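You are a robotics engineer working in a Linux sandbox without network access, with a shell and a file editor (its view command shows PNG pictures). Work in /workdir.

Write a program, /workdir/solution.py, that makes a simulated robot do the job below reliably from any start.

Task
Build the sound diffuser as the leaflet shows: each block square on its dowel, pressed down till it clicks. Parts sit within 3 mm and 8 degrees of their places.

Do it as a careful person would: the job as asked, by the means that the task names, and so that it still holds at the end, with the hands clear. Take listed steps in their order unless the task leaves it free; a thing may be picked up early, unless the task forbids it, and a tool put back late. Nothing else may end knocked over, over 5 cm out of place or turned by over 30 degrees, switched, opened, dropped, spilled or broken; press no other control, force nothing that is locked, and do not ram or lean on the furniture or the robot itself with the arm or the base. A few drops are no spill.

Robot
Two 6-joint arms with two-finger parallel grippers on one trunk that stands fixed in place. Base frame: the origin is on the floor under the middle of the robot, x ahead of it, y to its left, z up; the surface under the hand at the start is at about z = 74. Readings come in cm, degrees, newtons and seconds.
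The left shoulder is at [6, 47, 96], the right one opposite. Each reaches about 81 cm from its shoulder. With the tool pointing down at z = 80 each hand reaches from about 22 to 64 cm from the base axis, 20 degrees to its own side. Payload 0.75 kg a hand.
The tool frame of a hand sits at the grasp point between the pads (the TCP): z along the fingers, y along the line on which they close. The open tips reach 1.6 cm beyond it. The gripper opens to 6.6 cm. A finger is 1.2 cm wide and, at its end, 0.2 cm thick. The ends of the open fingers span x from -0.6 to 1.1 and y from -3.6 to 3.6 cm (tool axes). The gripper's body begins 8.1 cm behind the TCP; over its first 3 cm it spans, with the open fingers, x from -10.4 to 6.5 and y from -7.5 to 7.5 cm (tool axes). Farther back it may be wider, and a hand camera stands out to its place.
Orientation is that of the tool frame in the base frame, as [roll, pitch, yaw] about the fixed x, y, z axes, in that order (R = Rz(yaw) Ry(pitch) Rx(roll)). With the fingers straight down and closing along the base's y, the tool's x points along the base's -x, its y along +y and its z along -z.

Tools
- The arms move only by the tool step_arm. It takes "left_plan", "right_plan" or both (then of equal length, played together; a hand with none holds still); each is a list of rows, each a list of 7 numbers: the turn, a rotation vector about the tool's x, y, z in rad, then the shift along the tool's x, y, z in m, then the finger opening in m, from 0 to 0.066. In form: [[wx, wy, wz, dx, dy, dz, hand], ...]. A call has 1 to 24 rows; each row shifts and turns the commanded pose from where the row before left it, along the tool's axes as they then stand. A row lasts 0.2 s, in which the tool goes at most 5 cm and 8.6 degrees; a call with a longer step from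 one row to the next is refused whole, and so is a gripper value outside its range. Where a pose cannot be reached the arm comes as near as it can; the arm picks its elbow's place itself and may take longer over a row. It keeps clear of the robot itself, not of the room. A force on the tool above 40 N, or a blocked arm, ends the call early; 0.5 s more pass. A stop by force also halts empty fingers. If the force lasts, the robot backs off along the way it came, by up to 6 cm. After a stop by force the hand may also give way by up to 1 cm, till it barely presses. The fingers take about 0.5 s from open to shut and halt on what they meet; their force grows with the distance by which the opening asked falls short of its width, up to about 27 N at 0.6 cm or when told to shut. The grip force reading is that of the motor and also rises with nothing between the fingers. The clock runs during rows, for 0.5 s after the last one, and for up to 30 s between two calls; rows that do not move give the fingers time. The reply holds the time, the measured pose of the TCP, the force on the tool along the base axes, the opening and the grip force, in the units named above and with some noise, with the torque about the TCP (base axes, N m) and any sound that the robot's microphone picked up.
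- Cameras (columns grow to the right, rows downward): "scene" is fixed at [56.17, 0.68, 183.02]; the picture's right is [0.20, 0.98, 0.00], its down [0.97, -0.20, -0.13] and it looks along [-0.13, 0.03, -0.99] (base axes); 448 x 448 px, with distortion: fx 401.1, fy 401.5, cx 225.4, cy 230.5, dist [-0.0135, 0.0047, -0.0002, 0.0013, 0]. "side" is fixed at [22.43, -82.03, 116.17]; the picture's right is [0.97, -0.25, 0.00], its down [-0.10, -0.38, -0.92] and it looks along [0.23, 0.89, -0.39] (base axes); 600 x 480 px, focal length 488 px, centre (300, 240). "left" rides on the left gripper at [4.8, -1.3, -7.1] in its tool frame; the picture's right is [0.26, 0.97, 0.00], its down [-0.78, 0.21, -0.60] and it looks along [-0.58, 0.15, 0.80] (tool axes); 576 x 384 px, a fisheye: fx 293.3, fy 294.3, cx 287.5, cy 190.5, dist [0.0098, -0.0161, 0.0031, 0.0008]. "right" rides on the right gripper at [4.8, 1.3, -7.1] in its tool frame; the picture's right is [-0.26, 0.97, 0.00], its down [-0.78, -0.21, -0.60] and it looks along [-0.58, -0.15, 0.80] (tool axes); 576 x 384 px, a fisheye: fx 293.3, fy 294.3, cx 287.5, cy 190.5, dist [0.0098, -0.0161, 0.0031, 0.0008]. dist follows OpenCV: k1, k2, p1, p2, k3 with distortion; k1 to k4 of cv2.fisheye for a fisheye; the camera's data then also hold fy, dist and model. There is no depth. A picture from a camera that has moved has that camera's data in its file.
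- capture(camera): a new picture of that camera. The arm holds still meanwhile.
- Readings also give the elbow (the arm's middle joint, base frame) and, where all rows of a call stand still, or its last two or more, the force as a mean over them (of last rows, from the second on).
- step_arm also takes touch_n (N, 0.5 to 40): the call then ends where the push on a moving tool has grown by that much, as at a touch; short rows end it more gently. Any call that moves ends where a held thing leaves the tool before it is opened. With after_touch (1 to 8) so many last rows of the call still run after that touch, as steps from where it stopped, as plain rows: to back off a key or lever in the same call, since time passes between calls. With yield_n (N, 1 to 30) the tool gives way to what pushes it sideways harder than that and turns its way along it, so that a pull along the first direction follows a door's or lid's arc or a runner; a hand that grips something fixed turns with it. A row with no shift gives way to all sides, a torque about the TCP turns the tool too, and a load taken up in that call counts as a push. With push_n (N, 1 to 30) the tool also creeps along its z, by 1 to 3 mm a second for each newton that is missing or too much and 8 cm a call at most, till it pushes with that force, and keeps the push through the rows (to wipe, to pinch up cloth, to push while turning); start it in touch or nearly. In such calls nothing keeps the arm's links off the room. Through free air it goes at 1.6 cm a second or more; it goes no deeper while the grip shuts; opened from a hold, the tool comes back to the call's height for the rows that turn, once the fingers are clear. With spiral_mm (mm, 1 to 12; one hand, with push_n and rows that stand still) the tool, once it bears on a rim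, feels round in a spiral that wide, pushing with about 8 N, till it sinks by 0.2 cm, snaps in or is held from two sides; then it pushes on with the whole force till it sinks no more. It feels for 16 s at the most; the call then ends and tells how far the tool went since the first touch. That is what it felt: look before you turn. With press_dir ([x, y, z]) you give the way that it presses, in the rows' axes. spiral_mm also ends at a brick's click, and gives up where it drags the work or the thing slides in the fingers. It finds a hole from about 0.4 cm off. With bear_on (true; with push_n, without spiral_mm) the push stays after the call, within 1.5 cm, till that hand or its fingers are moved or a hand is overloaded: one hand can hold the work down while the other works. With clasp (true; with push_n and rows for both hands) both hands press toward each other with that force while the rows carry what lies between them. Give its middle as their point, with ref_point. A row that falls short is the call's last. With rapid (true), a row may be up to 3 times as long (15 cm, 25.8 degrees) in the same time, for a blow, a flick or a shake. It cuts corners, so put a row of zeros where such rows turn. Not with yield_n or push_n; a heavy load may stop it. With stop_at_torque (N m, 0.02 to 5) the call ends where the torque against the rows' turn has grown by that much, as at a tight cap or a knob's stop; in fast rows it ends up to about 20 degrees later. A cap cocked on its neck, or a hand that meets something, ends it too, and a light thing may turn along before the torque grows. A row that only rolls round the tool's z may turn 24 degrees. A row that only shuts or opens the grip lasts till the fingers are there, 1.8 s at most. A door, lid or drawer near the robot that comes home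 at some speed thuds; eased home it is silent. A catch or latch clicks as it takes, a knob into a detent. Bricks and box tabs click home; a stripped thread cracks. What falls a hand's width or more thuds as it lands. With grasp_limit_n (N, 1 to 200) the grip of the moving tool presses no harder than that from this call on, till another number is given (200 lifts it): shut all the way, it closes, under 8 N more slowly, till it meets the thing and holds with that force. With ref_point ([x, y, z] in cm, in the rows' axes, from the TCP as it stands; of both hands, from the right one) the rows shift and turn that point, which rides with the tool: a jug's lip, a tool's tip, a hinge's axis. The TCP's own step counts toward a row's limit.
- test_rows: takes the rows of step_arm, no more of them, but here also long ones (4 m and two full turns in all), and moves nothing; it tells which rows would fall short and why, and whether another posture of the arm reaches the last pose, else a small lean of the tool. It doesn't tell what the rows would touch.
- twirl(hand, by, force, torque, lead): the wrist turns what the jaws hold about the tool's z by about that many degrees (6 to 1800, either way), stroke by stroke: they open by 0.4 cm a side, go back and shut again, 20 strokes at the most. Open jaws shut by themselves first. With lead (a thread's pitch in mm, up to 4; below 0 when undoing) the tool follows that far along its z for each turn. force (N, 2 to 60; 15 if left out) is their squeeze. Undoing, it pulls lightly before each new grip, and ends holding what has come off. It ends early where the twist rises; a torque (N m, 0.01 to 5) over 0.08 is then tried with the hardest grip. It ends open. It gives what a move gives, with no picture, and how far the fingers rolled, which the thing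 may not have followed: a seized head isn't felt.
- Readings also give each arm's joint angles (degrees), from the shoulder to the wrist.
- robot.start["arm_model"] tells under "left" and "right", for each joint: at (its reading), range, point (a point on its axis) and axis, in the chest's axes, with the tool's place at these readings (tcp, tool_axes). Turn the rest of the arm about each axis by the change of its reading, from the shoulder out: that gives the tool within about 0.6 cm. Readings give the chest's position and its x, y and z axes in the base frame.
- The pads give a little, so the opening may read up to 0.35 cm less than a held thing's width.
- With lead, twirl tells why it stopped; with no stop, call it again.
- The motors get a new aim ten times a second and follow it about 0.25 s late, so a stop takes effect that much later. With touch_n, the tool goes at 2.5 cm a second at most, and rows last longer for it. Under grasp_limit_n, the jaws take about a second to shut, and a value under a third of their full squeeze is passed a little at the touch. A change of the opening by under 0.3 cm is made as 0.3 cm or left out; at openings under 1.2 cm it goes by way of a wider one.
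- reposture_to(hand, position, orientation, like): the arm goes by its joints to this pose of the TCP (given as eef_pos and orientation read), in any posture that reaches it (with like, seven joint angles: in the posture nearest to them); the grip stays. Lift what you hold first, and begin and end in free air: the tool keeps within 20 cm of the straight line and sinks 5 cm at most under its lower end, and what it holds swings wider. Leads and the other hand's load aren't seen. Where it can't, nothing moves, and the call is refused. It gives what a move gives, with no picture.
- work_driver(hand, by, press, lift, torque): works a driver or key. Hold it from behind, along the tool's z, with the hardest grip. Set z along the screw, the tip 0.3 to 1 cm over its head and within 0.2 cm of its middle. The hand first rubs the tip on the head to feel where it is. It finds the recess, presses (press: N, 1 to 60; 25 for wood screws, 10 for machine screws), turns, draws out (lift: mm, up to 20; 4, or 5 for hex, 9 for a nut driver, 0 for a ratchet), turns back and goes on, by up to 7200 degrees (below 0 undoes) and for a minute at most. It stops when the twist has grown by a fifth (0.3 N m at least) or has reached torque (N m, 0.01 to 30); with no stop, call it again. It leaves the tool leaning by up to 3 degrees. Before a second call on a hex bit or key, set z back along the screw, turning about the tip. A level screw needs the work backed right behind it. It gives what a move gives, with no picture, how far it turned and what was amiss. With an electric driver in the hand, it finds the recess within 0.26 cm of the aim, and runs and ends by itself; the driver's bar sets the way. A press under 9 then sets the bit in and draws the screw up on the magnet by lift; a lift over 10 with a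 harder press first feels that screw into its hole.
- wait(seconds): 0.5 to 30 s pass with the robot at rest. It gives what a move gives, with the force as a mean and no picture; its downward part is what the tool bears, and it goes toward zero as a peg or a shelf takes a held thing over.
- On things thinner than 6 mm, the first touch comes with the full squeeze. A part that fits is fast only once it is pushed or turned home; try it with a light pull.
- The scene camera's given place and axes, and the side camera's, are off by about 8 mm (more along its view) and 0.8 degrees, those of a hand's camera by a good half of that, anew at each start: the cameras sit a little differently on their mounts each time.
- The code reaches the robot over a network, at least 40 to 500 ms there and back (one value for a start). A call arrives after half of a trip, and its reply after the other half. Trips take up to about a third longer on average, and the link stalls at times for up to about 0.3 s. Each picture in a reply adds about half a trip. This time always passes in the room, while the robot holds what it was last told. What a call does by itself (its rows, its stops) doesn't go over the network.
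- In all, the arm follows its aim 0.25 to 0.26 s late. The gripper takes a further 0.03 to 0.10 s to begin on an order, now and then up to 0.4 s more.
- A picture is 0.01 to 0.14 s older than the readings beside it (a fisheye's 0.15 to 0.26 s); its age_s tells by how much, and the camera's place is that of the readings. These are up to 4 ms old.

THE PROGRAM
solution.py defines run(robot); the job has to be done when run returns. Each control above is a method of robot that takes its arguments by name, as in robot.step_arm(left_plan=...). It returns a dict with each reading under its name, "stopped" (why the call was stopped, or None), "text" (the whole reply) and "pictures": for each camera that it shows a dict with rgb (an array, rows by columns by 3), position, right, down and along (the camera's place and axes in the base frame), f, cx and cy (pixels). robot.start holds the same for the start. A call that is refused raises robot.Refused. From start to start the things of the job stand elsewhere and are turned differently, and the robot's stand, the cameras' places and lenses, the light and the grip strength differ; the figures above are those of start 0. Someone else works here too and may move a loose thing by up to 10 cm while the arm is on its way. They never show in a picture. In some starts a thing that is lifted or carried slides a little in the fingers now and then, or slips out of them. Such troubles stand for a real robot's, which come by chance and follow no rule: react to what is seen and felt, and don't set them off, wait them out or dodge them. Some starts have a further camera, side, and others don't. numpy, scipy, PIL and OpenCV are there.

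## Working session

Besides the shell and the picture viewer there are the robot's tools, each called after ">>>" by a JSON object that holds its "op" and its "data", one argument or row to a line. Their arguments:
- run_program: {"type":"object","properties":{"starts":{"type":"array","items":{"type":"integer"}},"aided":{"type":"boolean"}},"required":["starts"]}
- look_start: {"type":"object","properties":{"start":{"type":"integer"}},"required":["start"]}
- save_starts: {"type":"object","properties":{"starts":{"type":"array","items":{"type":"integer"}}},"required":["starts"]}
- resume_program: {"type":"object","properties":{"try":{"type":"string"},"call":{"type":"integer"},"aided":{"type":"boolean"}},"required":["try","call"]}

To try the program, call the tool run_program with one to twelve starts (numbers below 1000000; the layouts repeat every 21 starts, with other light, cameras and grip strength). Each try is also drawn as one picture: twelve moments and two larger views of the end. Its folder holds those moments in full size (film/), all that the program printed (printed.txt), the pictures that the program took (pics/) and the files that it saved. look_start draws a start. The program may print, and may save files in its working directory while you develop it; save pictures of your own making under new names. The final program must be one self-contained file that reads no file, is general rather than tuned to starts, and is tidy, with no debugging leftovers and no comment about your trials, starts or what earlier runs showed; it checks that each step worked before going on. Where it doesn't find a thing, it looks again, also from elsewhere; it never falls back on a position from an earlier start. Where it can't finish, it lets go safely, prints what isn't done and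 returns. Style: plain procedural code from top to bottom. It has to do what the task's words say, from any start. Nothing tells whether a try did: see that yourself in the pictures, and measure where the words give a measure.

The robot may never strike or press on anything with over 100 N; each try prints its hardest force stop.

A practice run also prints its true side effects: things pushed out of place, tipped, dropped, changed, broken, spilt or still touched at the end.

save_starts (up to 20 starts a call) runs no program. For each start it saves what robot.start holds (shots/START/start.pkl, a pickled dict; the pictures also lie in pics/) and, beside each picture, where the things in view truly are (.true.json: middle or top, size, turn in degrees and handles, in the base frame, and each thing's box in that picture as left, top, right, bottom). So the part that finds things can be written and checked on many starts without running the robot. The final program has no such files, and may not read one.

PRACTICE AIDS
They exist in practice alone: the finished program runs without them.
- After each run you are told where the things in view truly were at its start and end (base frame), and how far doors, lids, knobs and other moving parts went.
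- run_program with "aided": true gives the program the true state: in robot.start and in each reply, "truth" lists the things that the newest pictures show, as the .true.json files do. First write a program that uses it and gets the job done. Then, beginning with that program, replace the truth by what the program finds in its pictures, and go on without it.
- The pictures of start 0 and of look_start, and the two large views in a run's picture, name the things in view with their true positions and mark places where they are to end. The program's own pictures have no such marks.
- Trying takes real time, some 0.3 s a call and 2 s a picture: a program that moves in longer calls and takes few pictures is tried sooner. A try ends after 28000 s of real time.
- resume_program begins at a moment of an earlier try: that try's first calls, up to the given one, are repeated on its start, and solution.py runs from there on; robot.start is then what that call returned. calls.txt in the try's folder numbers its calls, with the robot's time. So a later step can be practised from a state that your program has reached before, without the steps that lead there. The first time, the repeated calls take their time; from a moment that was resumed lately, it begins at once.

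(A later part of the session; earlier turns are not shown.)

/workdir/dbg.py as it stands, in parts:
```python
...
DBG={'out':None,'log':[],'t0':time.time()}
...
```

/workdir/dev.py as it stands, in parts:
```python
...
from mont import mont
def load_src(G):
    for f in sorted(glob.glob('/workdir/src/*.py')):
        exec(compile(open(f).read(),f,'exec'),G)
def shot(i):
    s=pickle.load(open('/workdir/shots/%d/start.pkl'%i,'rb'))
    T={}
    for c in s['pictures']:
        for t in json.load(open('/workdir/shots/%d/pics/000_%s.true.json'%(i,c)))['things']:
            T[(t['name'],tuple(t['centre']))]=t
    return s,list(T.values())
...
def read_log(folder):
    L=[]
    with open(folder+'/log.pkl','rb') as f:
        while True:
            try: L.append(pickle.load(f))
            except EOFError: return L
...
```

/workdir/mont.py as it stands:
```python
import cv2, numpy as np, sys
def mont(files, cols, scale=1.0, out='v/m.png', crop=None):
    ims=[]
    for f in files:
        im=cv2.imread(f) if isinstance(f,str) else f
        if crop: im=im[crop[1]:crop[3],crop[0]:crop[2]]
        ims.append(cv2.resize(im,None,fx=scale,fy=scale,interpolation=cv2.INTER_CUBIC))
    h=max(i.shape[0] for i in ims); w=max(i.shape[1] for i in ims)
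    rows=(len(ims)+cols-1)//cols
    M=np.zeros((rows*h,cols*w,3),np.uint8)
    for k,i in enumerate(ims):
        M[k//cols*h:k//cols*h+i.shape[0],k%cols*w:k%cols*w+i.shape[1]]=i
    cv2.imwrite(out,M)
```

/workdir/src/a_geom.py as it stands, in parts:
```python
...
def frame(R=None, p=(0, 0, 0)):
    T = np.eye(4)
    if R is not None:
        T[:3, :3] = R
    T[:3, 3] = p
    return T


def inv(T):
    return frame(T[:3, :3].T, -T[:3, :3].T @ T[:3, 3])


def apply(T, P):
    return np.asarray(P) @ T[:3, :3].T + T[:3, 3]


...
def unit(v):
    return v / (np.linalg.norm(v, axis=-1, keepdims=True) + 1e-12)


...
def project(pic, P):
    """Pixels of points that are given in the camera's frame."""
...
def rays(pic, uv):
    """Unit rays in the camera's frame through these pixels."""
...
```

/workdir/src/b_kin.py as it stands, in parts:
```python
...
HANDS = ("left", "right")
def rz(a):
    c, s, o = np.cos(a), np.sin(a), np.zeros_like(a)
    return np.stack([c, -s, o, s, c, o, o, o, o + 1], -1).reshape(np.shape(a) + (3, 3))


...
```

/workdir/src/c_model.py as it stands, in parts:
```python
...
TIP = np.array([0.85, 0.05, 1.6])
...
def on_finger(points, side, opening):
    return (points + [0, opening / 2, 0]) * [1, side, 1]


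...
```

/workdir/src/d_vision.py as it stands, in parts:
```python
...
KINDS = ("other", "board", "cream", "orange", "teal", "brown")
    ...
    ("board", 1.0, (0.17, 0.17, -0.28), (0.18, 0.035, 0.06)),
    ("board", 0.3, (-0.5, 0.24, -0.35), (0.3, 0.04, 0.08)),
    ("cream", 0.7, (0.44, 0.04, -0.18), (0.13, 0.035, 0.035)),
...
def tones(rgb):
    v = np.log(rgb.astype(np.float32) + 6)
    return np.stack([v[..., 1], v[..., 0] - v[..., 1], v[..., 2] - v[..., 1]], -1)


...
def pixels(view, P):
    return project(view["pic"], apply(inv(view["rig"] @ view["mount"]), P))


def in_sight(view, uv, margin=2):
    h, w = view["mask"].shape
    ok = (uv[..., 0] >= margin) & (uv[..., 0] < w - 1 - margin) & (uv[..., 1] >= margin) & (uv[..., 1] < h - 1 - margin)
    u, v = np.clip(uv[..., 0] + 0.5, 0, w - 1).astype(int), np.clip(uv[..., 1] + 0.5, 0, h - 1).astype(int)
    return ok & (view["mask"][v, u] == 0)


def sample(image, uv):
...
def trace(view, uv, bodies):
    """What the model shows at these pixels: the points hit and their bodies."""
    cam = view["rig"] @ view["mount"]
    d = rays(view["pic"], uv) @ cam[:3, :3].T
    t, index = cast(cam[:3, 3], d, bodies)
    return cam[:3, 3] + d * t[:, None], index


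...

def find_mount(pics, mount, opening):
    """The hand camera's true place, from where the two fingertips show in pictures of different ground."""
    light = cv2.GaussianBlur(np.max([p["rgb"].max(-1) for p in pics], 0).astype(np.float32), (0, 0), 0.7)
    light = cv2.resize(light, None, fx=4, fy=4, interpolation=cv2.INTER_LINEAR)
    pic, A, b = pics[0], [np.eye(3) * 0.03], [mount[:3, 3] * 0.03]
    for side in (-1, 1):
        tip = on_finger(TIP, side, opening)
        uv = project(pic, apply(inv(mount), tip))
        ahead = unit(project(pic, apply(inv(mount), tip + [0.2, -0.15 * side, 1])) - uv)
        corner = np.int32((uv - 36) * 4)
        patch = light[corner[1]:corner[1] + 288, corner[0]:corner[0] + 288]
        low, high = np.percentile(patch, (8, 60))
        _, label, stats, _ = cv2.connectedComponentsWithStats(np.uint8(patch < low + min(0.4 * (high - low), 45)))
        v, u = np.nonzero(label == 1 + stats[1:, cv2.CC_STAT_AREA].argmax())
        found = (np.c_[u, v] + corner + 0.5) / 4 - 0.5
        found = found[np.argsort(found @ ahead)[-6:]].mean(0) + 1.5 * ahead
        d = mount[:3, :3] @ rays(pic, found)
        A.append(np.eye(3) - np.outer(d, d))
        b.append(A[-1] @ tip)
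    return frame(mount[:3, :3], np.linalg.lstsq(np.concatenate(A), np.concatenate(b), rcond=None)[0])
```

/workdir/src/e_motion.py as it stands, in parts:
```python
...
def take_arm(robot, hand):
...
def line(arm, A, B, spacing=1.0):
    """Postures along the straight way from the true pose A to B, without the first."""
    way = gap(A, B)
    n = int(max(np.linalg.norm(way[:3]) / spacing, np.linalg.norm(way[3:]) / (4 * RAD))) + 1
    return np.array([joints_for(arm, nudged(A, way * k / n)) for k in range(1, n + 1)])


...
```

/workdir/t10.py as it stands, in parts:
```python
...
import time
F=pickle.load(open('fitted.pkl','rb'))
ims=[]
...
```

View /workdir/v/m.png

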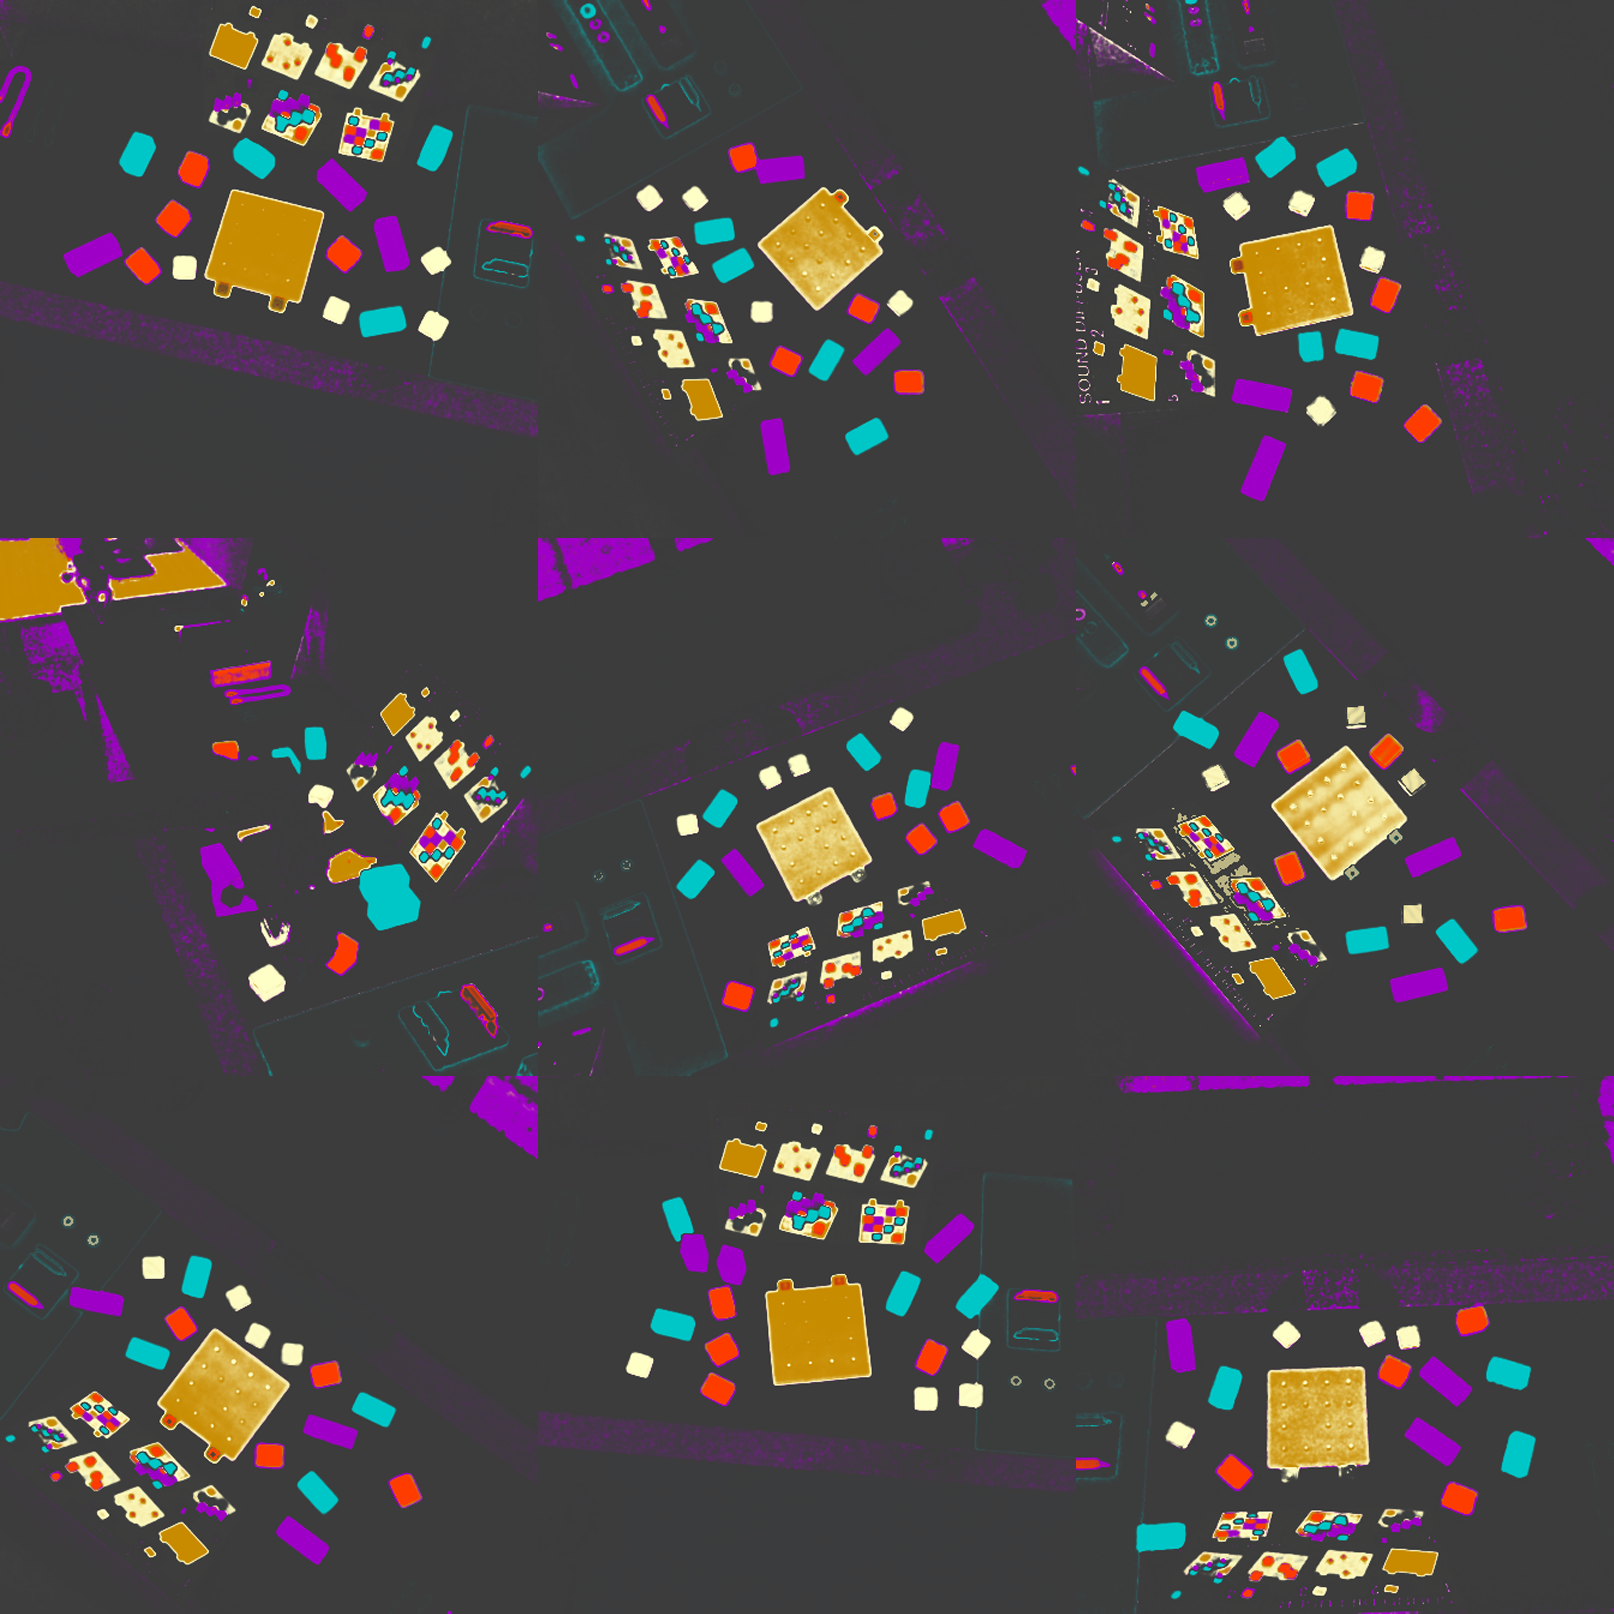

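View /workdir/v/a.png

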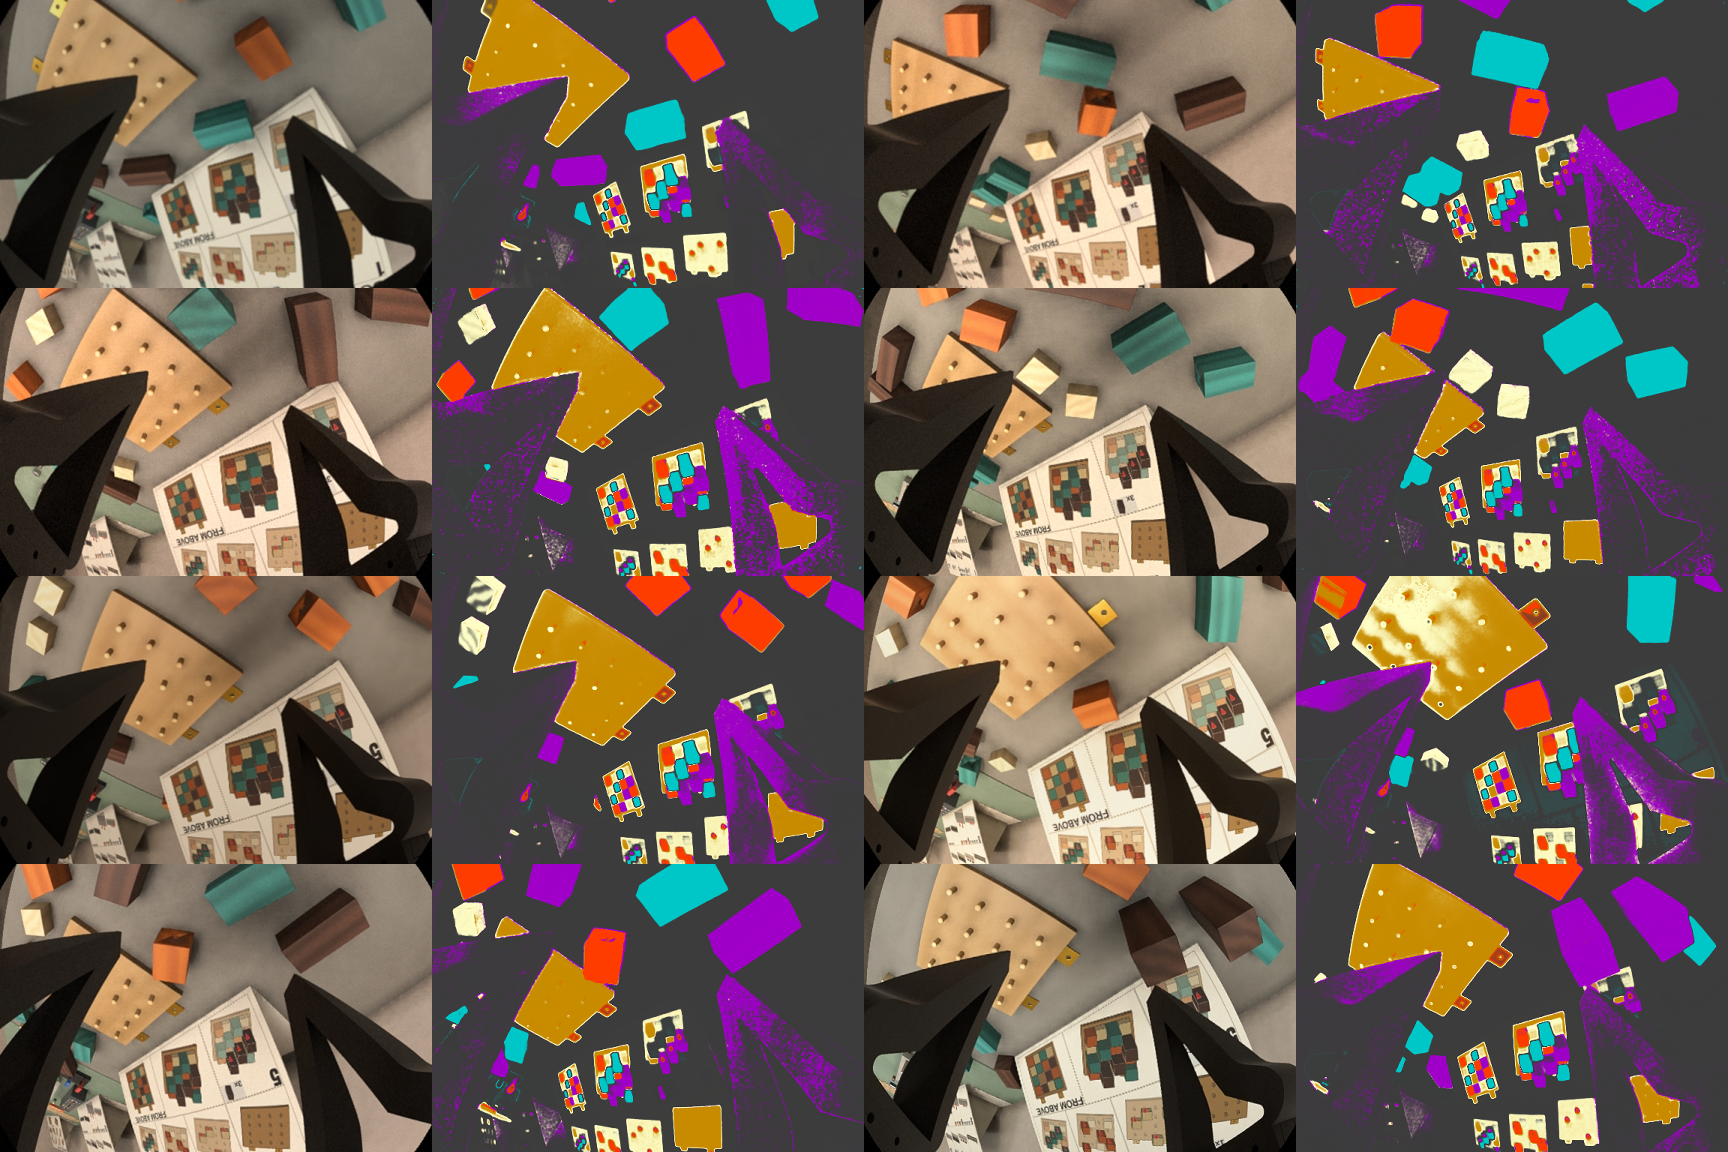

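```bash
cd /workdir; cat > t11.py <<'EOF'
from dev import *
load_src(globals())
S=np.load('colours.npy');t=tones(S[:,:3])-tones(S[:,3:6]);t[:,2]-=.08*t[:,0]
for lo,hi in ((0,110),(110,130),(130,150),(150,170),(170,255)):
  g=(S[:,4]>lo)&(S[:,4]<=hi)
  print('grey G',lo,hi,g.sum())
  for k,cut in ((1,-.3),(2,.1),(3,-.5),(4,-.35),(5,-.9)):
    x=t[g&(S[:,6]==k)&(t[:,0]>cut)]
    if len(x): print('   ',KINDS[k],len(x),np.median(x,0),np.diff(np.percentile(x,[7,93],axis=0),axis=0)[0]/3*100,np.median(S[g&(S[:,6]==k)&(t[:,0]>cut),:3],0))
EOF
python3 t11.py
```

```text
grey G 0 110 1650
    board 292 [ 0.23  0.16 -0.27] [7.96 1.04 2.31] [157.94 125.3   86.84]
    cream 141 [ 0.47  0.05 -0.18] [5.58 0.67 1.15] [180.18 159.09 120.82]
    orange 236 [-0.19  0.53 -0.47] [14.95  3.36  4.3 ] [147.03  78.91  40.04]
    teal 228 [ 0.07 -0.62  0.01] [15.86 20.34  1.57] [ 62.49 110.54 100.72]
    brown 199 [-0.48  0.22 -0.03] [10.24  3.29  2.39] [79.35 59.   49.79]
grey G 110 130 16364
    board 2736 [ 0.2   0.17 -0.29] [11.39  2.1   5.48] [200.6  152.93  99.6 ]
    cream 1874 [ 0.44  0.03 -0.18] [9.65 3.26 1.96] [225.61 197.39 149.64]
    orange 1651 [-0.09  0.48 -0.44] [12.3   3.51  9.04] [203.   112.27  57.66]
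    teal 1644 [ 0.06 -0.55  0.02] [13.06  7.28  0.93] [ 81.61 133.19 118.76]
    brown 1636 [-0.51  0.22 -0.02] [12.88  4.01  2.73] [102.82  72.2   57.48]
grey G 130 150 33925
    board 5759 [ 0.17  0.17 -0.28] [10.48  2.01  4.41] [213.35 164.49 107.97]
    cream 4003 [ 0.46  0.02 -0.17] [8.12 4.24 2.53] [247.91 222.75 169.98]
    orange 3534 [-0.08  0.47 -0.42] [12.43  4.11  7.64] [222.55 125.67  68.88]
    teal 3725 [ 0.07 -0.57  0.02] [12.06  6.85  0.88] [ 88.99 147.96 132.64]
    brown 3003 [-0.51  0.22 -0.03] [13.13  4.1   2.83] [112.7   81.2   65.38]
grey G 150 170 10296
    board 1721 [ 0.16  0.15 -0.27] [11.05  5.21  4.78] [245.29 188.24 124.84]
    cream 1092 [ 0.41 -0.07 -0.15] [7.39 5.32 4.73] [254.49 246.72 187.85]
    orange 1050 [-0.08  0.41 -0.4 ] [12.75  8.25  7.94] [253.27 146.46  78.96]
    teal 996 [ 0.04 -0.53  0.02] [10.67  7.07  0.73] [105.52 169.23 150.58]
    brown 1097 [-0.49  0.21 -0.02] [14.65  3.81  2.53] [133.87  96.58  76.91]
grey G 170 255 1800
    board 265 [ 0.17  0.09 -0.27] [10.29  4.74  3.2 ] [253.02 212.9  144.24]
    cream 172 [ 0.29 -0.06 -0.06] [4.88 3.05 9.31] [254.18 253.28 213.19]
    orange 105 [-0.05  0.3  -0.36] [11.92  5.85  4.96] [254.05 174.85 103.25]
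    teal 195 [-0.06 -0.58  0.02] [11.84  2.69  0.55] [ 94.26 161.96 143.86]
    brown 194 [-0.41  0.19 -0.02] [7.27 3.76 2.37] [147.53 113.46  94.76]
```

```bash
cd /workdir; python3 - <<'EOF'
s=open('src/d_vision.py').read()
s=s.replace('''    ("board", 0.3, (-0.5,''','''    ("board", 0.3, (0.22, 0.14, -0.21), (0.1, 0.025, 0.03)),
    ("board", 0.3, (-0.5,''')
a=s.index('def find_mount')
s=s[:a]+'''def find_mount(pics, mount, opening):
    """The hand camera's true place, from where the two fingertips show in pictures of different ground."""
    light = cv2.GaussianBlur(np.max([p["rgb"].max(-1) for p in pics], 0).astype(np.float32), (0, 0), 0.7)
    light = cv2.resize(light, None, fx=4, fy=4, interpolation=cv2.INTER_LINEAR)
    pic, A, b = pics[0], [np.eye(3) * 0.03], [mount[:3, 3] * 0.03]
    for side in (-1, 1):
        tip = on_finger(TIP, side, opening)
        uv = project(pic, apply(inv(mount), tip))
        ahead = unit(project(pic, apply(inv(mount), tip + [0.2, -0.15 * side, 1])) - uv)
        corner = np.maximum(np.int32((uv - 70) * 4), 0)
        patch = light[corner[1]:corner[1] + 560, corner[0]:corner[0] + 560]
        low, high = np.percentile(patch, (4, 70))
        dark = cv2.morphologyEx(np.uint8(patch < low + min(0.4 * (high - low), 45)), cv2.MORPH_OPEN, np.ones((5, 5)))
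        _, label, stats, _ = cv2.connectedComponentsWithStats(dark)
        if len(stats) < 2:
            return mount
        v, u = np.nonzero(label == 1 + stats[1:, cv2.CC_STAT_AREA].argmax())
        found = (np.c_[u, v] + corner + 0.5) / 4 - 0.5
        found = found[np.argsort(found @ ahead)[-6:]].mean(0) + 1.5 * ahead
        DBG.setdefault('tips', []).append(found)  #dbg
        d = mount[:3, :3] @ rays(pic, found)
        A.append(np.eye(3) - np.outer(d, d))
        b.append(A[-1] @ tip)
    place = np.linalg.lstsq(np.concatenate(A), np.concatenate(b), rcond=None)[0]
    return frame(mount[:3, :3], place) if np.linalg.norm(place - mount[:3, 3]) < 1.6 else mount
'''
open('src/d_vision.py','w').write(s)
s=open('dev.py').read()
s=s.replace("def load_src(G):\n","def load_src(G):\n    G.setdefault('DBG',{});G.setdefault('say',lambda *a:None);G.setdefault('dump',lambda **k:None);G.setdefault('deg',lambda g:np.r_[g[:3]*10,np.degrees(g[3:])].round(1))\n")
open('dev.py','w').write(s)
EOF
cat > t12.py <<'EOF'
from dev import *
load_src(globals())
ims=[]
for f in sorted(glob.glob('runs/011_*')):
    L=read_log(f);start=L[0]['start']
    class R: pass
    R.start=start;arms={h:take_arm(R,h) for h in HANDS};pics=[l for l in L if l['what']=='pic']
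    for h in HANDS:
        P=[l['pic'] for l in pics if l['cam']==h];nm=arms[h]['nominal_mount']
        r=[(find_mount(p,nm,6.6)-nm)[:3,3] for p in (P[:2],P[1:],P)]
        print(f[-2:],h,*r)
        im=np.max([p['rgb'][...,::-1] for p in P],0)
        for t in DBG['tips'][-2:]:
            c=np.int32(t)-20;k=cv2.resize(im[c[1]:c[1]+40,c[0]:c[0]+40],None,fx=4,fy=4,interpolation=cv2.INTER_CUBIC)
            cv2.circle(k,tuple(np.int32((t-c+.5)*4)),2,(0,0,255),-1);ims.append(k)
mont(ims,8,1,'v/a.png')
EOF
python3 t12.py
```

```text
21 left [-0.48  0.18  0.59] [-0.49  0.19  0.59] [-0.49  0.19  0.59]
21 right [ 0.04 -0.   -0.68] [ 0.03  0.   -0.66] [ 0.03  0.   -0.66]
24 left [ 0.26 -0.01 -0.03] [ 0.25 -0.01 -0.01] [ 0.25 -0.01 -0.01]
24 right [ 0.38  0.24 -0.37] [ 0.38  0.24 -0.37] [ 0.38  0.24 -0.37]
25 left [-0.06 -0.07 -0.14] [-0.06 -0.07 -0.16] [-0.06 -0.07 -0.15]
25 right [ 0.25  0.29 -0.36] [ 0.25  0.29 -0.38] [ 0.25  0.29 -0.38]
26 left [-0.08 -0.11  0.01] [-0.09 -0.1   0.03] [-0.07 -0.1   0.02]
26 right [ 0.24  0.06 -0.22] [ 0.23  0.06 -0.21] [ 0.23  0.06 -0.21]
29 left [-0.01  0.01  0.08] [-0.01  0.01  0.07] [-0.01  0.01  0.07]
29 right [-0.13 -0.08 -0.38] [-0.14 -0.08 -0.38] [-0.13 -0.08 -0.39]
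31 left [0.03 0.34 0.22] [0.03 0.33 0.25] [0.03 0.33 0.25]
31 right [-0.21 -0.01  0.22] [-0.22 -0.03  0.21] [-0.22 -0.02  0.24]
34 left [0. 0. 0.] [0. 0. 0.] [0. 0. 0.]
34 right [ 0.14 -0.25 -0.71] [ 0.14 -0.25 -0.72] [ 0.14 -0.25 -0.72]
36 left [ 0.05 -0.06  0.08] [ 0.05 -0.06  0.08] [ 0.05 -0.06  0.08]
36 right [-0.33  0.21  0.2 ] [-0.33  0.21  0.2 ] [-0.32  0.21  0.19]
41 left [-0.06  0.27  0.01] [-0.08  0.27  0.06] [-0.08  0.27  0.06]
41 right [-0.09 -0.49  0.1 ] [-0.08 -0.5   0.07] [-0.1  -0.49  0.1 ]
```

View /workdir/v/a.png

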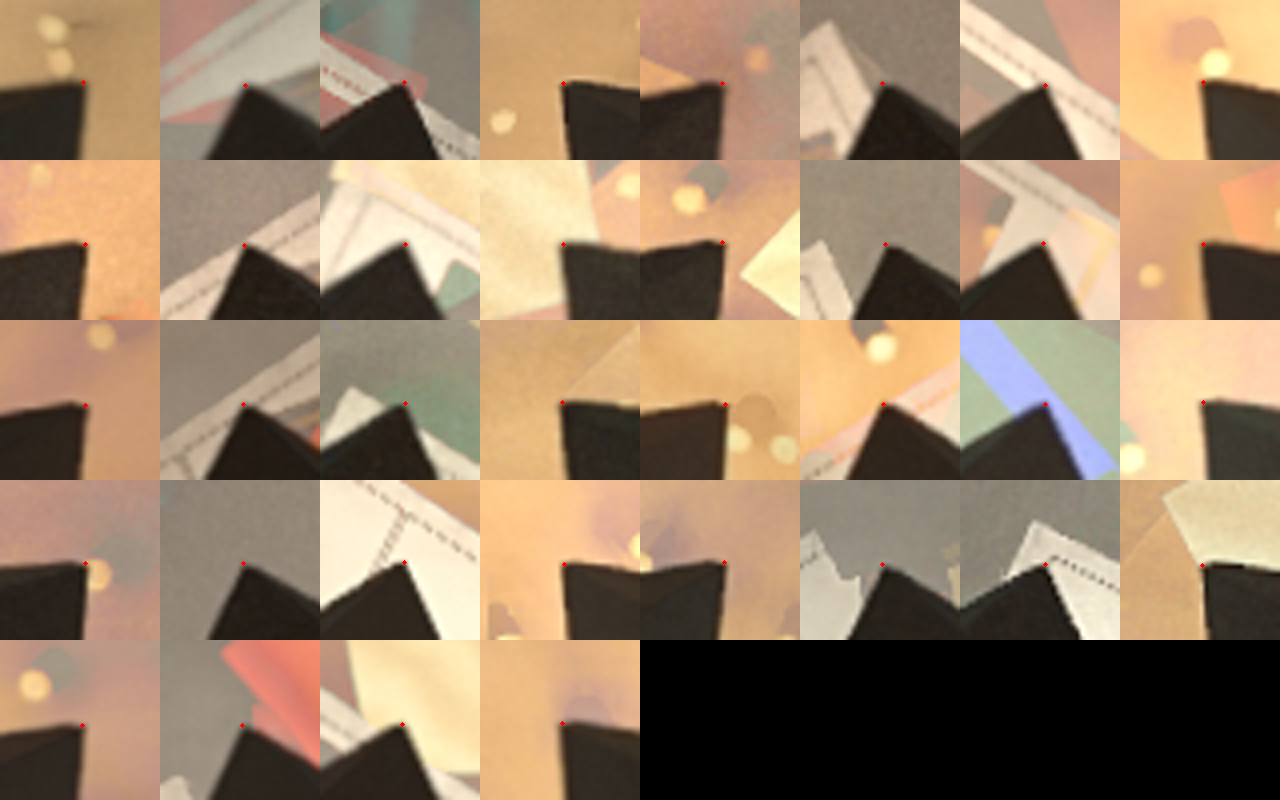

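```bash
cd /workdir; sed -i 's/mount\[:3, 3\]) < 1.6 else mount/mount[:3, 3]) < 3 else mount/' src/d_vision.py; python3 t12.py | grep 34; python3 t6.py
```

```text
31 left [0.03 0.34 0.22] [0.03 0.33 0.25] [0.03 0.33 0.25]
34 left [-1.07  0.7   1.28] [-1.07  0.71  1.29] [-1.07  0.71  1.29]
34 right [ 0.14 -0.25 -0.71] [ 0.14 -0.25 -0.72] [ 0.14 -0.25 -0.72]
runs/011_start21 16 ['0.94', '0.86', '0.86', '0.83', '0.83', '0.94', '0.97', '0.95', '0.94'] [array([-0.49,  0.19,  0.59]), array([ 0.03,  0.  , -0.66])]
runs/011_start24 16 ['0.96', '0.93', '0.93', '0.90', '0.90', '0.96', '0.94', '0.91', '0.93'] [array([ 0.25, -0.01, -0.01]), array([ 0.38,  0.24, -0.37])]
runs/011_start25 16 ['0.92', '0.95', '0.95', '0.93', '0.96', '0.90', '0.96', '0.90', '0.88'] [array([-0.06, -0.07, -0.15]), array([ 0.25,  0.29, -0.38])]
runs/011_start26 16 ['0.56', '0.93', '0.96', '0.95', '0.95', '0.93', '0.92', '0.91', '0.94'] [array([-0.07, -0.1 ,  0.02]), array([ 0.23,  0.06, -0.21])]
runs/011_start29 16 ['0.96', '0.93', '0.91', '0.94', '0.96', '0.91', '0.94', '0.94', '0.72'] [array([-0.01,  0.01,  0.07]), array([-0.13, -0.08, -0.39])]
runs/011_start31 16 ['0.95', '0.92', '0.85', '0.86', '0.88', '0.86', '0.87', '0.87', '0.88'] [array([0.03, 0.33, 0.25]), array([-0.22, -0.02,  0.24])]
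runs/011_start34 16 ['0.92', '0.91', '0.94', '0.93', '0.97', '0.87', '0.95', '0.89', '0.87'] [array([-1.07,  0.71,  1.29]), array([ 0.14, -0.25, -0.72])]
runs/011_start36 16 ['0.87', '0.93', '0.97', '0.90', '0.94', '0.87', '0.87', '0.87', '0.83'] [array([ 0.05, -0.06,  0.08]), array([-0.32,  0.21,  0.19])]
runs/011_start41 16 ['0.95', '0.88', '0.95', '0.92', '0.96', '0.96', '0.91', '0.95', '0.93'] [array([-0.08,  0.27,  0.06]), array([-0.1 , -0.49,  0.1 ])]
```

```bash
cd /workdir; cat > t13.py <<'EOF'
from dev import *
load_src(globals())
D=pickle.load(open('fitted.pkl','rb'))
# z check
zs={}
for i in range(20):
    s,T=shot(i)
    for t in T: zs.setdefault((t['name'].split()[0],round(t['tilt']/10)*10),[]).append(t['centre'][2])
for k,v in sorted(zs.items()): print(k,len(v),min(v),max(v))
g=np.linspace(-1.9,1.9,40);X,Y=np.meshgrid(g,g)
out={-1:[],1:[]}
for d in D:
    if d['cam']=='scene': continue
    v=dict(pic=d['pic'],rig=d['rig'],mount=d['mount'],mask=d['mask']);eye=(d['rig']@d['mount'])[:3,3]
    for i,b in enumerate(d['bodies']):
        if b['kind']=='board': continue
        for e in (-1,1):
            c=apply(b['T'],[0,0,e*b['half'][2]]);n=e*b['T'][:3,2];r=np.linalg.norm(eye-c);cs=(eye-c)@n/r
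            if cs<.25 or r>40: continue
            P=apply(b['T'],np.stack([X,Y,X*0+e*b['half'][2]],-1));uv=pixels(v,P)
            if not in_sight(v,uv[8:-8,8:-8]).all(): continue
            if (trace(v,uv[8:-8:4,8:-8:4].reshape(-1,2),d['bodies'])[1]!=i).any(): continue
            im=sample(d['pic']['rgb'].astype(np.float32),uv);im=np.clip(im/np.median(im.max(-1))*150,0,255).astype(np.uint8)[...,::-1]
            im=cv2.resize(im,None,fx=1.5,fy=1.5);cv2.putText(im,'%d %d'%(r,cs*100),(0,9),0,.3,(255,255,255))
            out[e].append((abs(n[2])>.5,b['kind'],cs,im))
for e in out:
    L=sorted(out[e],key=lambda x:x[:3]);print(e,len(L));L=L[::max(1,len(L)//200)]
    mont([x[3] for x in L],26,1,'v/%s.png'%('a' if e<0 else 'm'))
a=cv2.imread('v/a.png');m=cv2.imread('v/m.png');cv2.imwrite('v/a.png',np.r_[a,np.full((20,a.shape[1],3),255,np.uint8),m])
EOF
python3 t13.py
```

```text
('brown', 0) 2 79.0 79.0
('brown', 90) 58 76.0 76.0
('cream', 0) 80 75.2 75.2
('diffuser', 0) 20 74.6 74.6
('orange', 0) 1 76.5 76.5
('orange', 90) 79 76.0 76.0
('teal', 0) 1 77.7 77.7
('teal', 90) 79 76.0 76.0
-1 71
1 134
```

View /workdir/v/a.png

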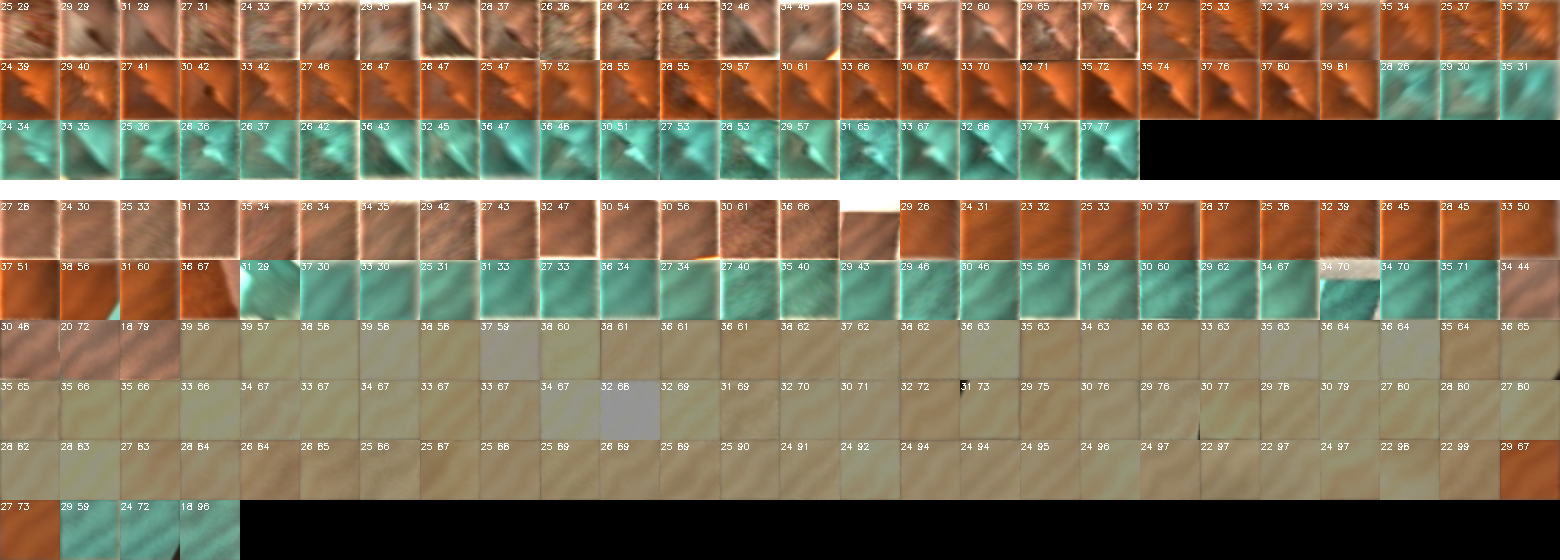

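```bash
cd /workdir; cat > t14.py <<'EOF'
from dev import *
load_src(globals())
D=pickle.load(open('fitted.pkl','rb'))
g=np.linspace(-1.25,1.25,18);X,Y=np.meshgrid(g,g)
rows=[]
for d in D:
    v=dict(pic=d['pic'],rig=d['rig'],mount=d['mount'],mask=d['mask']);eye=(d['rig']@d['mount'])[:3,3]
    if d['f'].endswith('26') and d['cam']=='scene': continue
    for i,b in enumerate(d['bodies']):
        if b['kind']=='board': continue
        for e in (-1,1):
            c=apply(b['T'],[0,0,e*b['half'][2]]);n=e*b['T'][:3,2];r=np.linalg.norm(eye-c);cs=(eye-c)@n/r
            if cs<.15: continue
            P=apply(b['T'],np.stack([X,Y,X*0+e*b['half'][2]],-1));uv=pixels(v,P)
            if not in_sight(v,uv).all(): continue
            if (trace(v,uv[::4,::4].reshape(-1,2),d['bodies'])[1]!=i).any(): continue
            im=np.log(sample(d['pic']['rgb'].astype(np.float32),uv).sum(-1)+10).reshape(6,3,6,3).mean((1,3))
            A=np.c_[np.ones(36),np.indices((6,6)).reshape(2,-1).T];res=im.ravel()-A@np.linalg.lstsq(A,im.ravel(),rcond=None)[0]
            rows.append((e,KINDS.index(b['kind']),4*d['pic']['f']*cs/r,res.std(),im.std(),abs(n[2])))
R=np.array(rows)
for lo,hi in ((0,6),(6,9),(9,12),(12,16),(16,22),(22,99)):
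  for k in (2,3,4,5):
    s='px %d-%d %-7s'%(lo,hi,KINDS[k])
    for e in (-1,1):
        m=(R[:,0]==e)&(R[:,1]==k)&(R[:,2]>=lo)&(R[:,2]<hi)
        s+=' | e%+d n=%3d '%(e,m.sum())+(str(np.percentile(R[m,3]*100,[0,10,50,90,100]).round(1)) if m.any() else '')
    print(s)
# leaflet
ims=[]
for d in D:
    if d['cam']=='scene' and d['f'][-2:] in ('36','29','24','31'): ims.append(cv2.resize(d['pic']['rgb'][...,::-1],None,fx=2,fy=2,interpolation=cv2.INTER_CUBIC))
mont(ims[1:],3,.75,'v/m.png');cv2.imwrite('v/a.png',ims[-1][:420,250:720].repeat(2,0).repeat(2,1))
EOF
python3 t14.py
```

```text
px 0-6 cream   | e-1 n=  0  | e+1 n=  5 [0.6 1.  1.6 2.2 2.5]
px 0-6 orange  | e-1 n= 12 [ 4.7  5.9  9.8 13.1 17.6] | e+1 n=  9 [1.9 2.9 5.1 8.  9. ]
px 0-6 teal    | e-1 n= 12 [ 7.2  7.3 10.9 14.8 19.8] | e+1 n= 12 [ 1.8  2.4  5.4  9.8 12.4]
px 0-6 brown   | e-1 n=  7 [ 7.6  7.6 10.2 12.5 12.8] | e+1 n=  6 [ 4.6  4.7  8.6 10.7 10.9]
px 6-9 cream   | e-1 n=  0  | e+1 n= 11 [0.5 0.7 1.1 1.8 1.9]
px 6-9 orange  | e-1 n=  8 [ 5.4  7.2 12.2 20.3 21.6] | e+1 n=  5 [2.4 2.7 3.3 4.4 4.5]
px 6-9 teal    | e-1 n=  6 [ 9.3  9.5 11.  14.3 14.7] | e+1 n=  6 [3.2 3.2 3.9 5.9 7.4]
px 6-9 brown   | e-1 n=  0  | e+1 n=  1 [4.7 4.7 4.7 4.7 4.7]
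px 9-12 cream   | e-1 n=  0  | e+1 n=  5 [1.1 1.1 1.3 1.8 1.9]
px 9-12 orange  | e-1 n=  3 [7.8 7.8 7.9 8.8 9. ] | e+1 n=  7 [2.5 2.8 3.4 3.6 3.6]
px 9-12 teal    | e-1 n=  9 [ 4.2  4.3 11.1 19.4 28.2] | e+1 n= 10 [4.  4.1 4.6 5.3 5.7]
px 9-12 brown   | e-1 n=  3 [10.2 10.4 10.8 13.9 14.7] | e+1 n=  5 [2.5 2.9 4.1 4.8 4.9]
px 12-16 cream   | e-1 n=  0  | e+1 n= 23 [1.4 1.6 2.2 2.4 2.5]
px 12-16 orange  | e-1 n=  8 [ 6.9  7.5 12.1 19.6 19.9] | e+1 n=  9 [2.5 2.8 3.9 4.5 5.4]
px 12-16 teal    | e-1 n=  7 [ 7.2 10.9 18.3 24.3 29.7] | e+1 n=  6 [ 4.6  4.8  5.3  8.1 10.5]
px 12-16 brown   | e-1 n=  9 [ 7.8  7.9 12.6 22.8 39.2] | e+1 n= 12 [3.  3.3 4.  5.1 5.3]
px 16-22 cream   | e-1 n=  0  | e+1 n= 40 [0.8 0.9 1.7 2.5 2.8]
px 16-22 orange  | e-1 n= 15 [ 7.3  8.7 13.1 17.8 18.9] | e+1 n=  9 [3.3 3.5 3.7 4.1 4.7]
px 16-22 teal    | e-1 n= 12 [ 9.4 11.9 15.5 21.2 22.1] | e+1 n= 10 [ 4.5  4.6  5.3  7.2 19.6]
px 16-22 brown   | e-1 n= 10 [ 8.9  9.4 15.2 21.  22.4] | e+1 n= 10 [4.5 4.5 4.9 5.4 5.8]
px 22-99 cream   | e-1 n=  0  | e+1 n= 48 [0.3 1.6 2.1 2.7 3.1]
px 22-99 orange  | e-1 n= 14 [ 9.  12.4 15.3 20.2 21.4] | e+1 n=  3 [2.9 2.9 3.  3.9 4.1]
px 22-99 teal    | e-1 n=  8 [14.6 15.1 16.4 19.1 19.8] | e+1 n= 10 [ 4.6  4.9  5.6  7.2 11.6]
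px 22-99 brown   | e-1 n=  2 [12.6 12.8 13.9 15.  15.3] | e+1 n=  7 [4.9 5.2 5.5 7.8 9.3]
```

View /workdir/v/a.png

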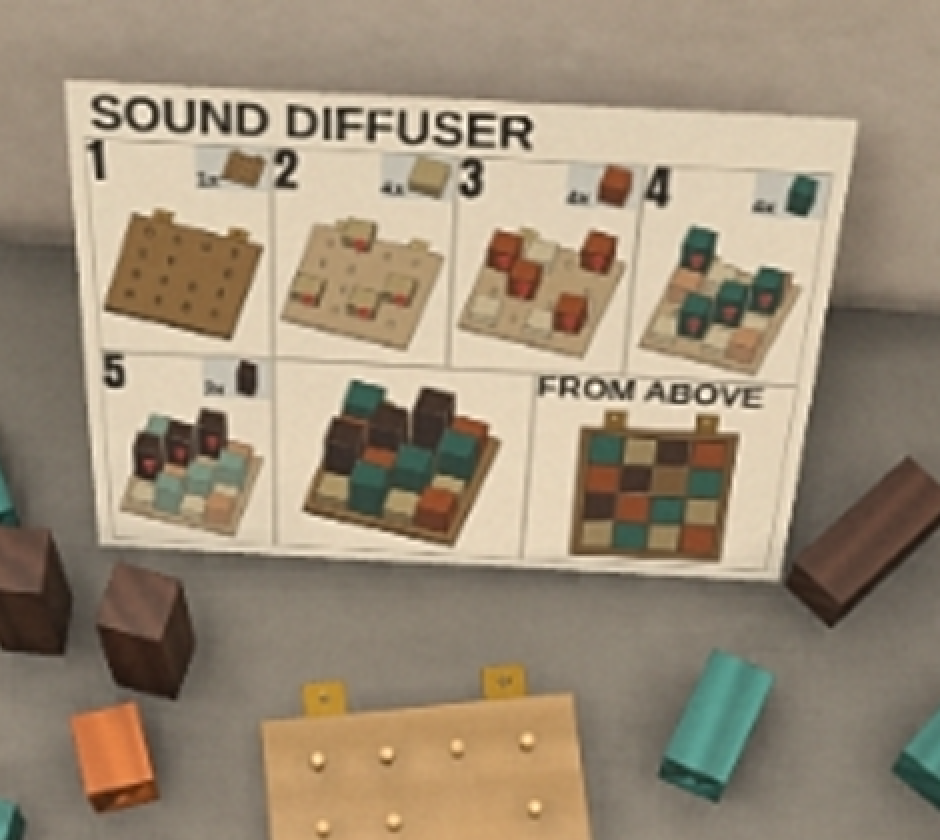

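```bash
cd /workdir; cat > t15.py <<'EOF'
from dev import *
load_src(globals())
from scipy.optimize import least_squares
D=pickle.load(open('fitted.pkl','rb'))
d=[d for d in D if d['cam']=='scene' and d['f'][-2:]=='36'][0];v=dict(pic=d['pic'],rig=d['rig'],mount=d['mount'])
C=(np.array([[66,79],[858,122],[780,580],[100,545]])+.5)/4-.5+[125,0]
def pts(p,U,V):
    x,y,yaw,w,h,lean=p
    return np.stack([V*np.sin(lean),U,V*np.cos(lean)],-1)@rz(np.array(yaw)).T+[x,y,74]
r=least_squares(lambda p:(pixels(v,pts(p,np.array([1,-1,-1,1])*p[3]/2,np.array([1,1,0,0])*p[4]))-C).ravel(),[62,5,0,42,30,.5]);print(r.x,r.fun,np.degrees(r.x[5]))
U,V=np.meshgrid(np.arange(23,-23,-.05),np.arange(32,-2,-.05));uv=pixels(v,pts(r.x,U,V))
im=sample(d['pic']['rgb'],uv)[...,::-1].copy()
for u in range(-20,21,5): cv2.line(im,(int((23-u)*20),0),(int((23-u)*20),680),(255,0,0),1);cv2.putText(im,str(u),(int((23-u)*20),12),0,.45,(0,0,255))
for w in range(0,31,5): cv2.line(im,(0,int((32-w)*20)),(920,int((32-w)*20)),(255,0,0),1);cv2.putText(im,str(w),(0,int((32-w)*20)),0,.45,(0,0,255))
cv2.imwrite('v/a.png',im)
EOF
python3 t15.py
sed -i 's/reshape(6,3,6,3).mean((1,3))/reshape(4,4,4,4).mean((1,3))/; s/np.ones(36),np.indices((6,6))/np.ones(16),np.indices((4,4))/; s/1.25,18)/1.25,16)/' t14.py; sed -i '/^# leaflet/,$d' t14.py; python3 t14.py | tail -16
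```

```text
[64.97  7.32  0.03 42.19 30.11  0.53] [ 0.09  0.34  0.14 -0.33 -0.16  0.25 -0.11 -0.27] 30.307122424232706
px 9-12 cream   | e-1 n=  0  | e+1 n=  5 [0.9 1.  1.2 1.6 1.6]
px 9-12 orange  | e-1 n=  3 [6.8 6.8 6.8 8.  8.3] | e+1 n=  7 [2.2 2.4 2.7 3.1 3.2]
px 9-12 teal    | e-1 n=  9 [ 3.2  3.8  9.8 17.1 24.7] | e+1 n= 10 [3.4 3.4 3.9 4.7 5.2]
px 9-12 brown   | e-1 n=  3 [ 9.   9.   9.  12.5 13.3] | e+1 n=  5 [2.2 2.5 3.6 3.9 4. ]
px 12-16 cream   | e-1 n=  0  | e+1 n= 23 [1.2 1.3 1.9 2.1 2.2]
px 12-16 orange  | e-1 n=  9 [ 4.9  6.  11.5 17.4 17.6] | e+1 n=  9 [2.1 2.4 3.4 3.9 4.9]
px 12-16 teal    | e-1 n=  8 [ 6.4 10.1 15.5 20.6 25.9] | e+1 n=  6 [3.9 4.  4.5 6.6 8.3]
px 12-16 brown   | e-1 n=  9 [ 5.9  6.8 11.  20.4 34.8] | e+1 n= 12 [2.5 2.6 3.4 4.2 4.7]
px 16-22 cream   | e-1 n=  0  | e+1 n= 40 [0.7 0.7 1.4 2.1 2.4]
px 16-22 orange  | e-1 n= 15 [ 5.8  6.6 11.  15.7 16.7] | e+1 n= 10 [2.8 3.  3.2 4.6 9.1]
px 16-22 teal    | e-1 n= 13 [ 7.5  9.9 13.8 18.8 21.5] | e+1 n= 10 [ 3.7  4.1  4.7  6.4 17.9]
px 16-22 brown   | e-1 n= 10 [ 6.9  7.5 12.4 17.5 17.8] | e+1 n= 10 [3.7 3.9 4.2 4.7 5.1]
px 22-99 cream   | e-1 n=  0  | e+1 n= 48 [0.3 1.4 1.8 2.4 2.7]
px 22-99 orange  | e-1 n= 14 [ 6.5 10.7 12.8 17.9 18.9] | e+1 n=  3 [2.5 2.5 2.6 3.5 3.7]
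px 22-99 teal    | e-1 n=  8 [11.5 12.4 14.4 16.1 16.4] | e+1 n= 10 [ 3.9  4.   4.7  6.3 12.2]
px 22-99 brown   | e-1 n=  2 [10.3 10.6 11.5 12.5 12.7] | e+1 n=  7 [4.1 4.1 4.7 5.6 6.5]
```

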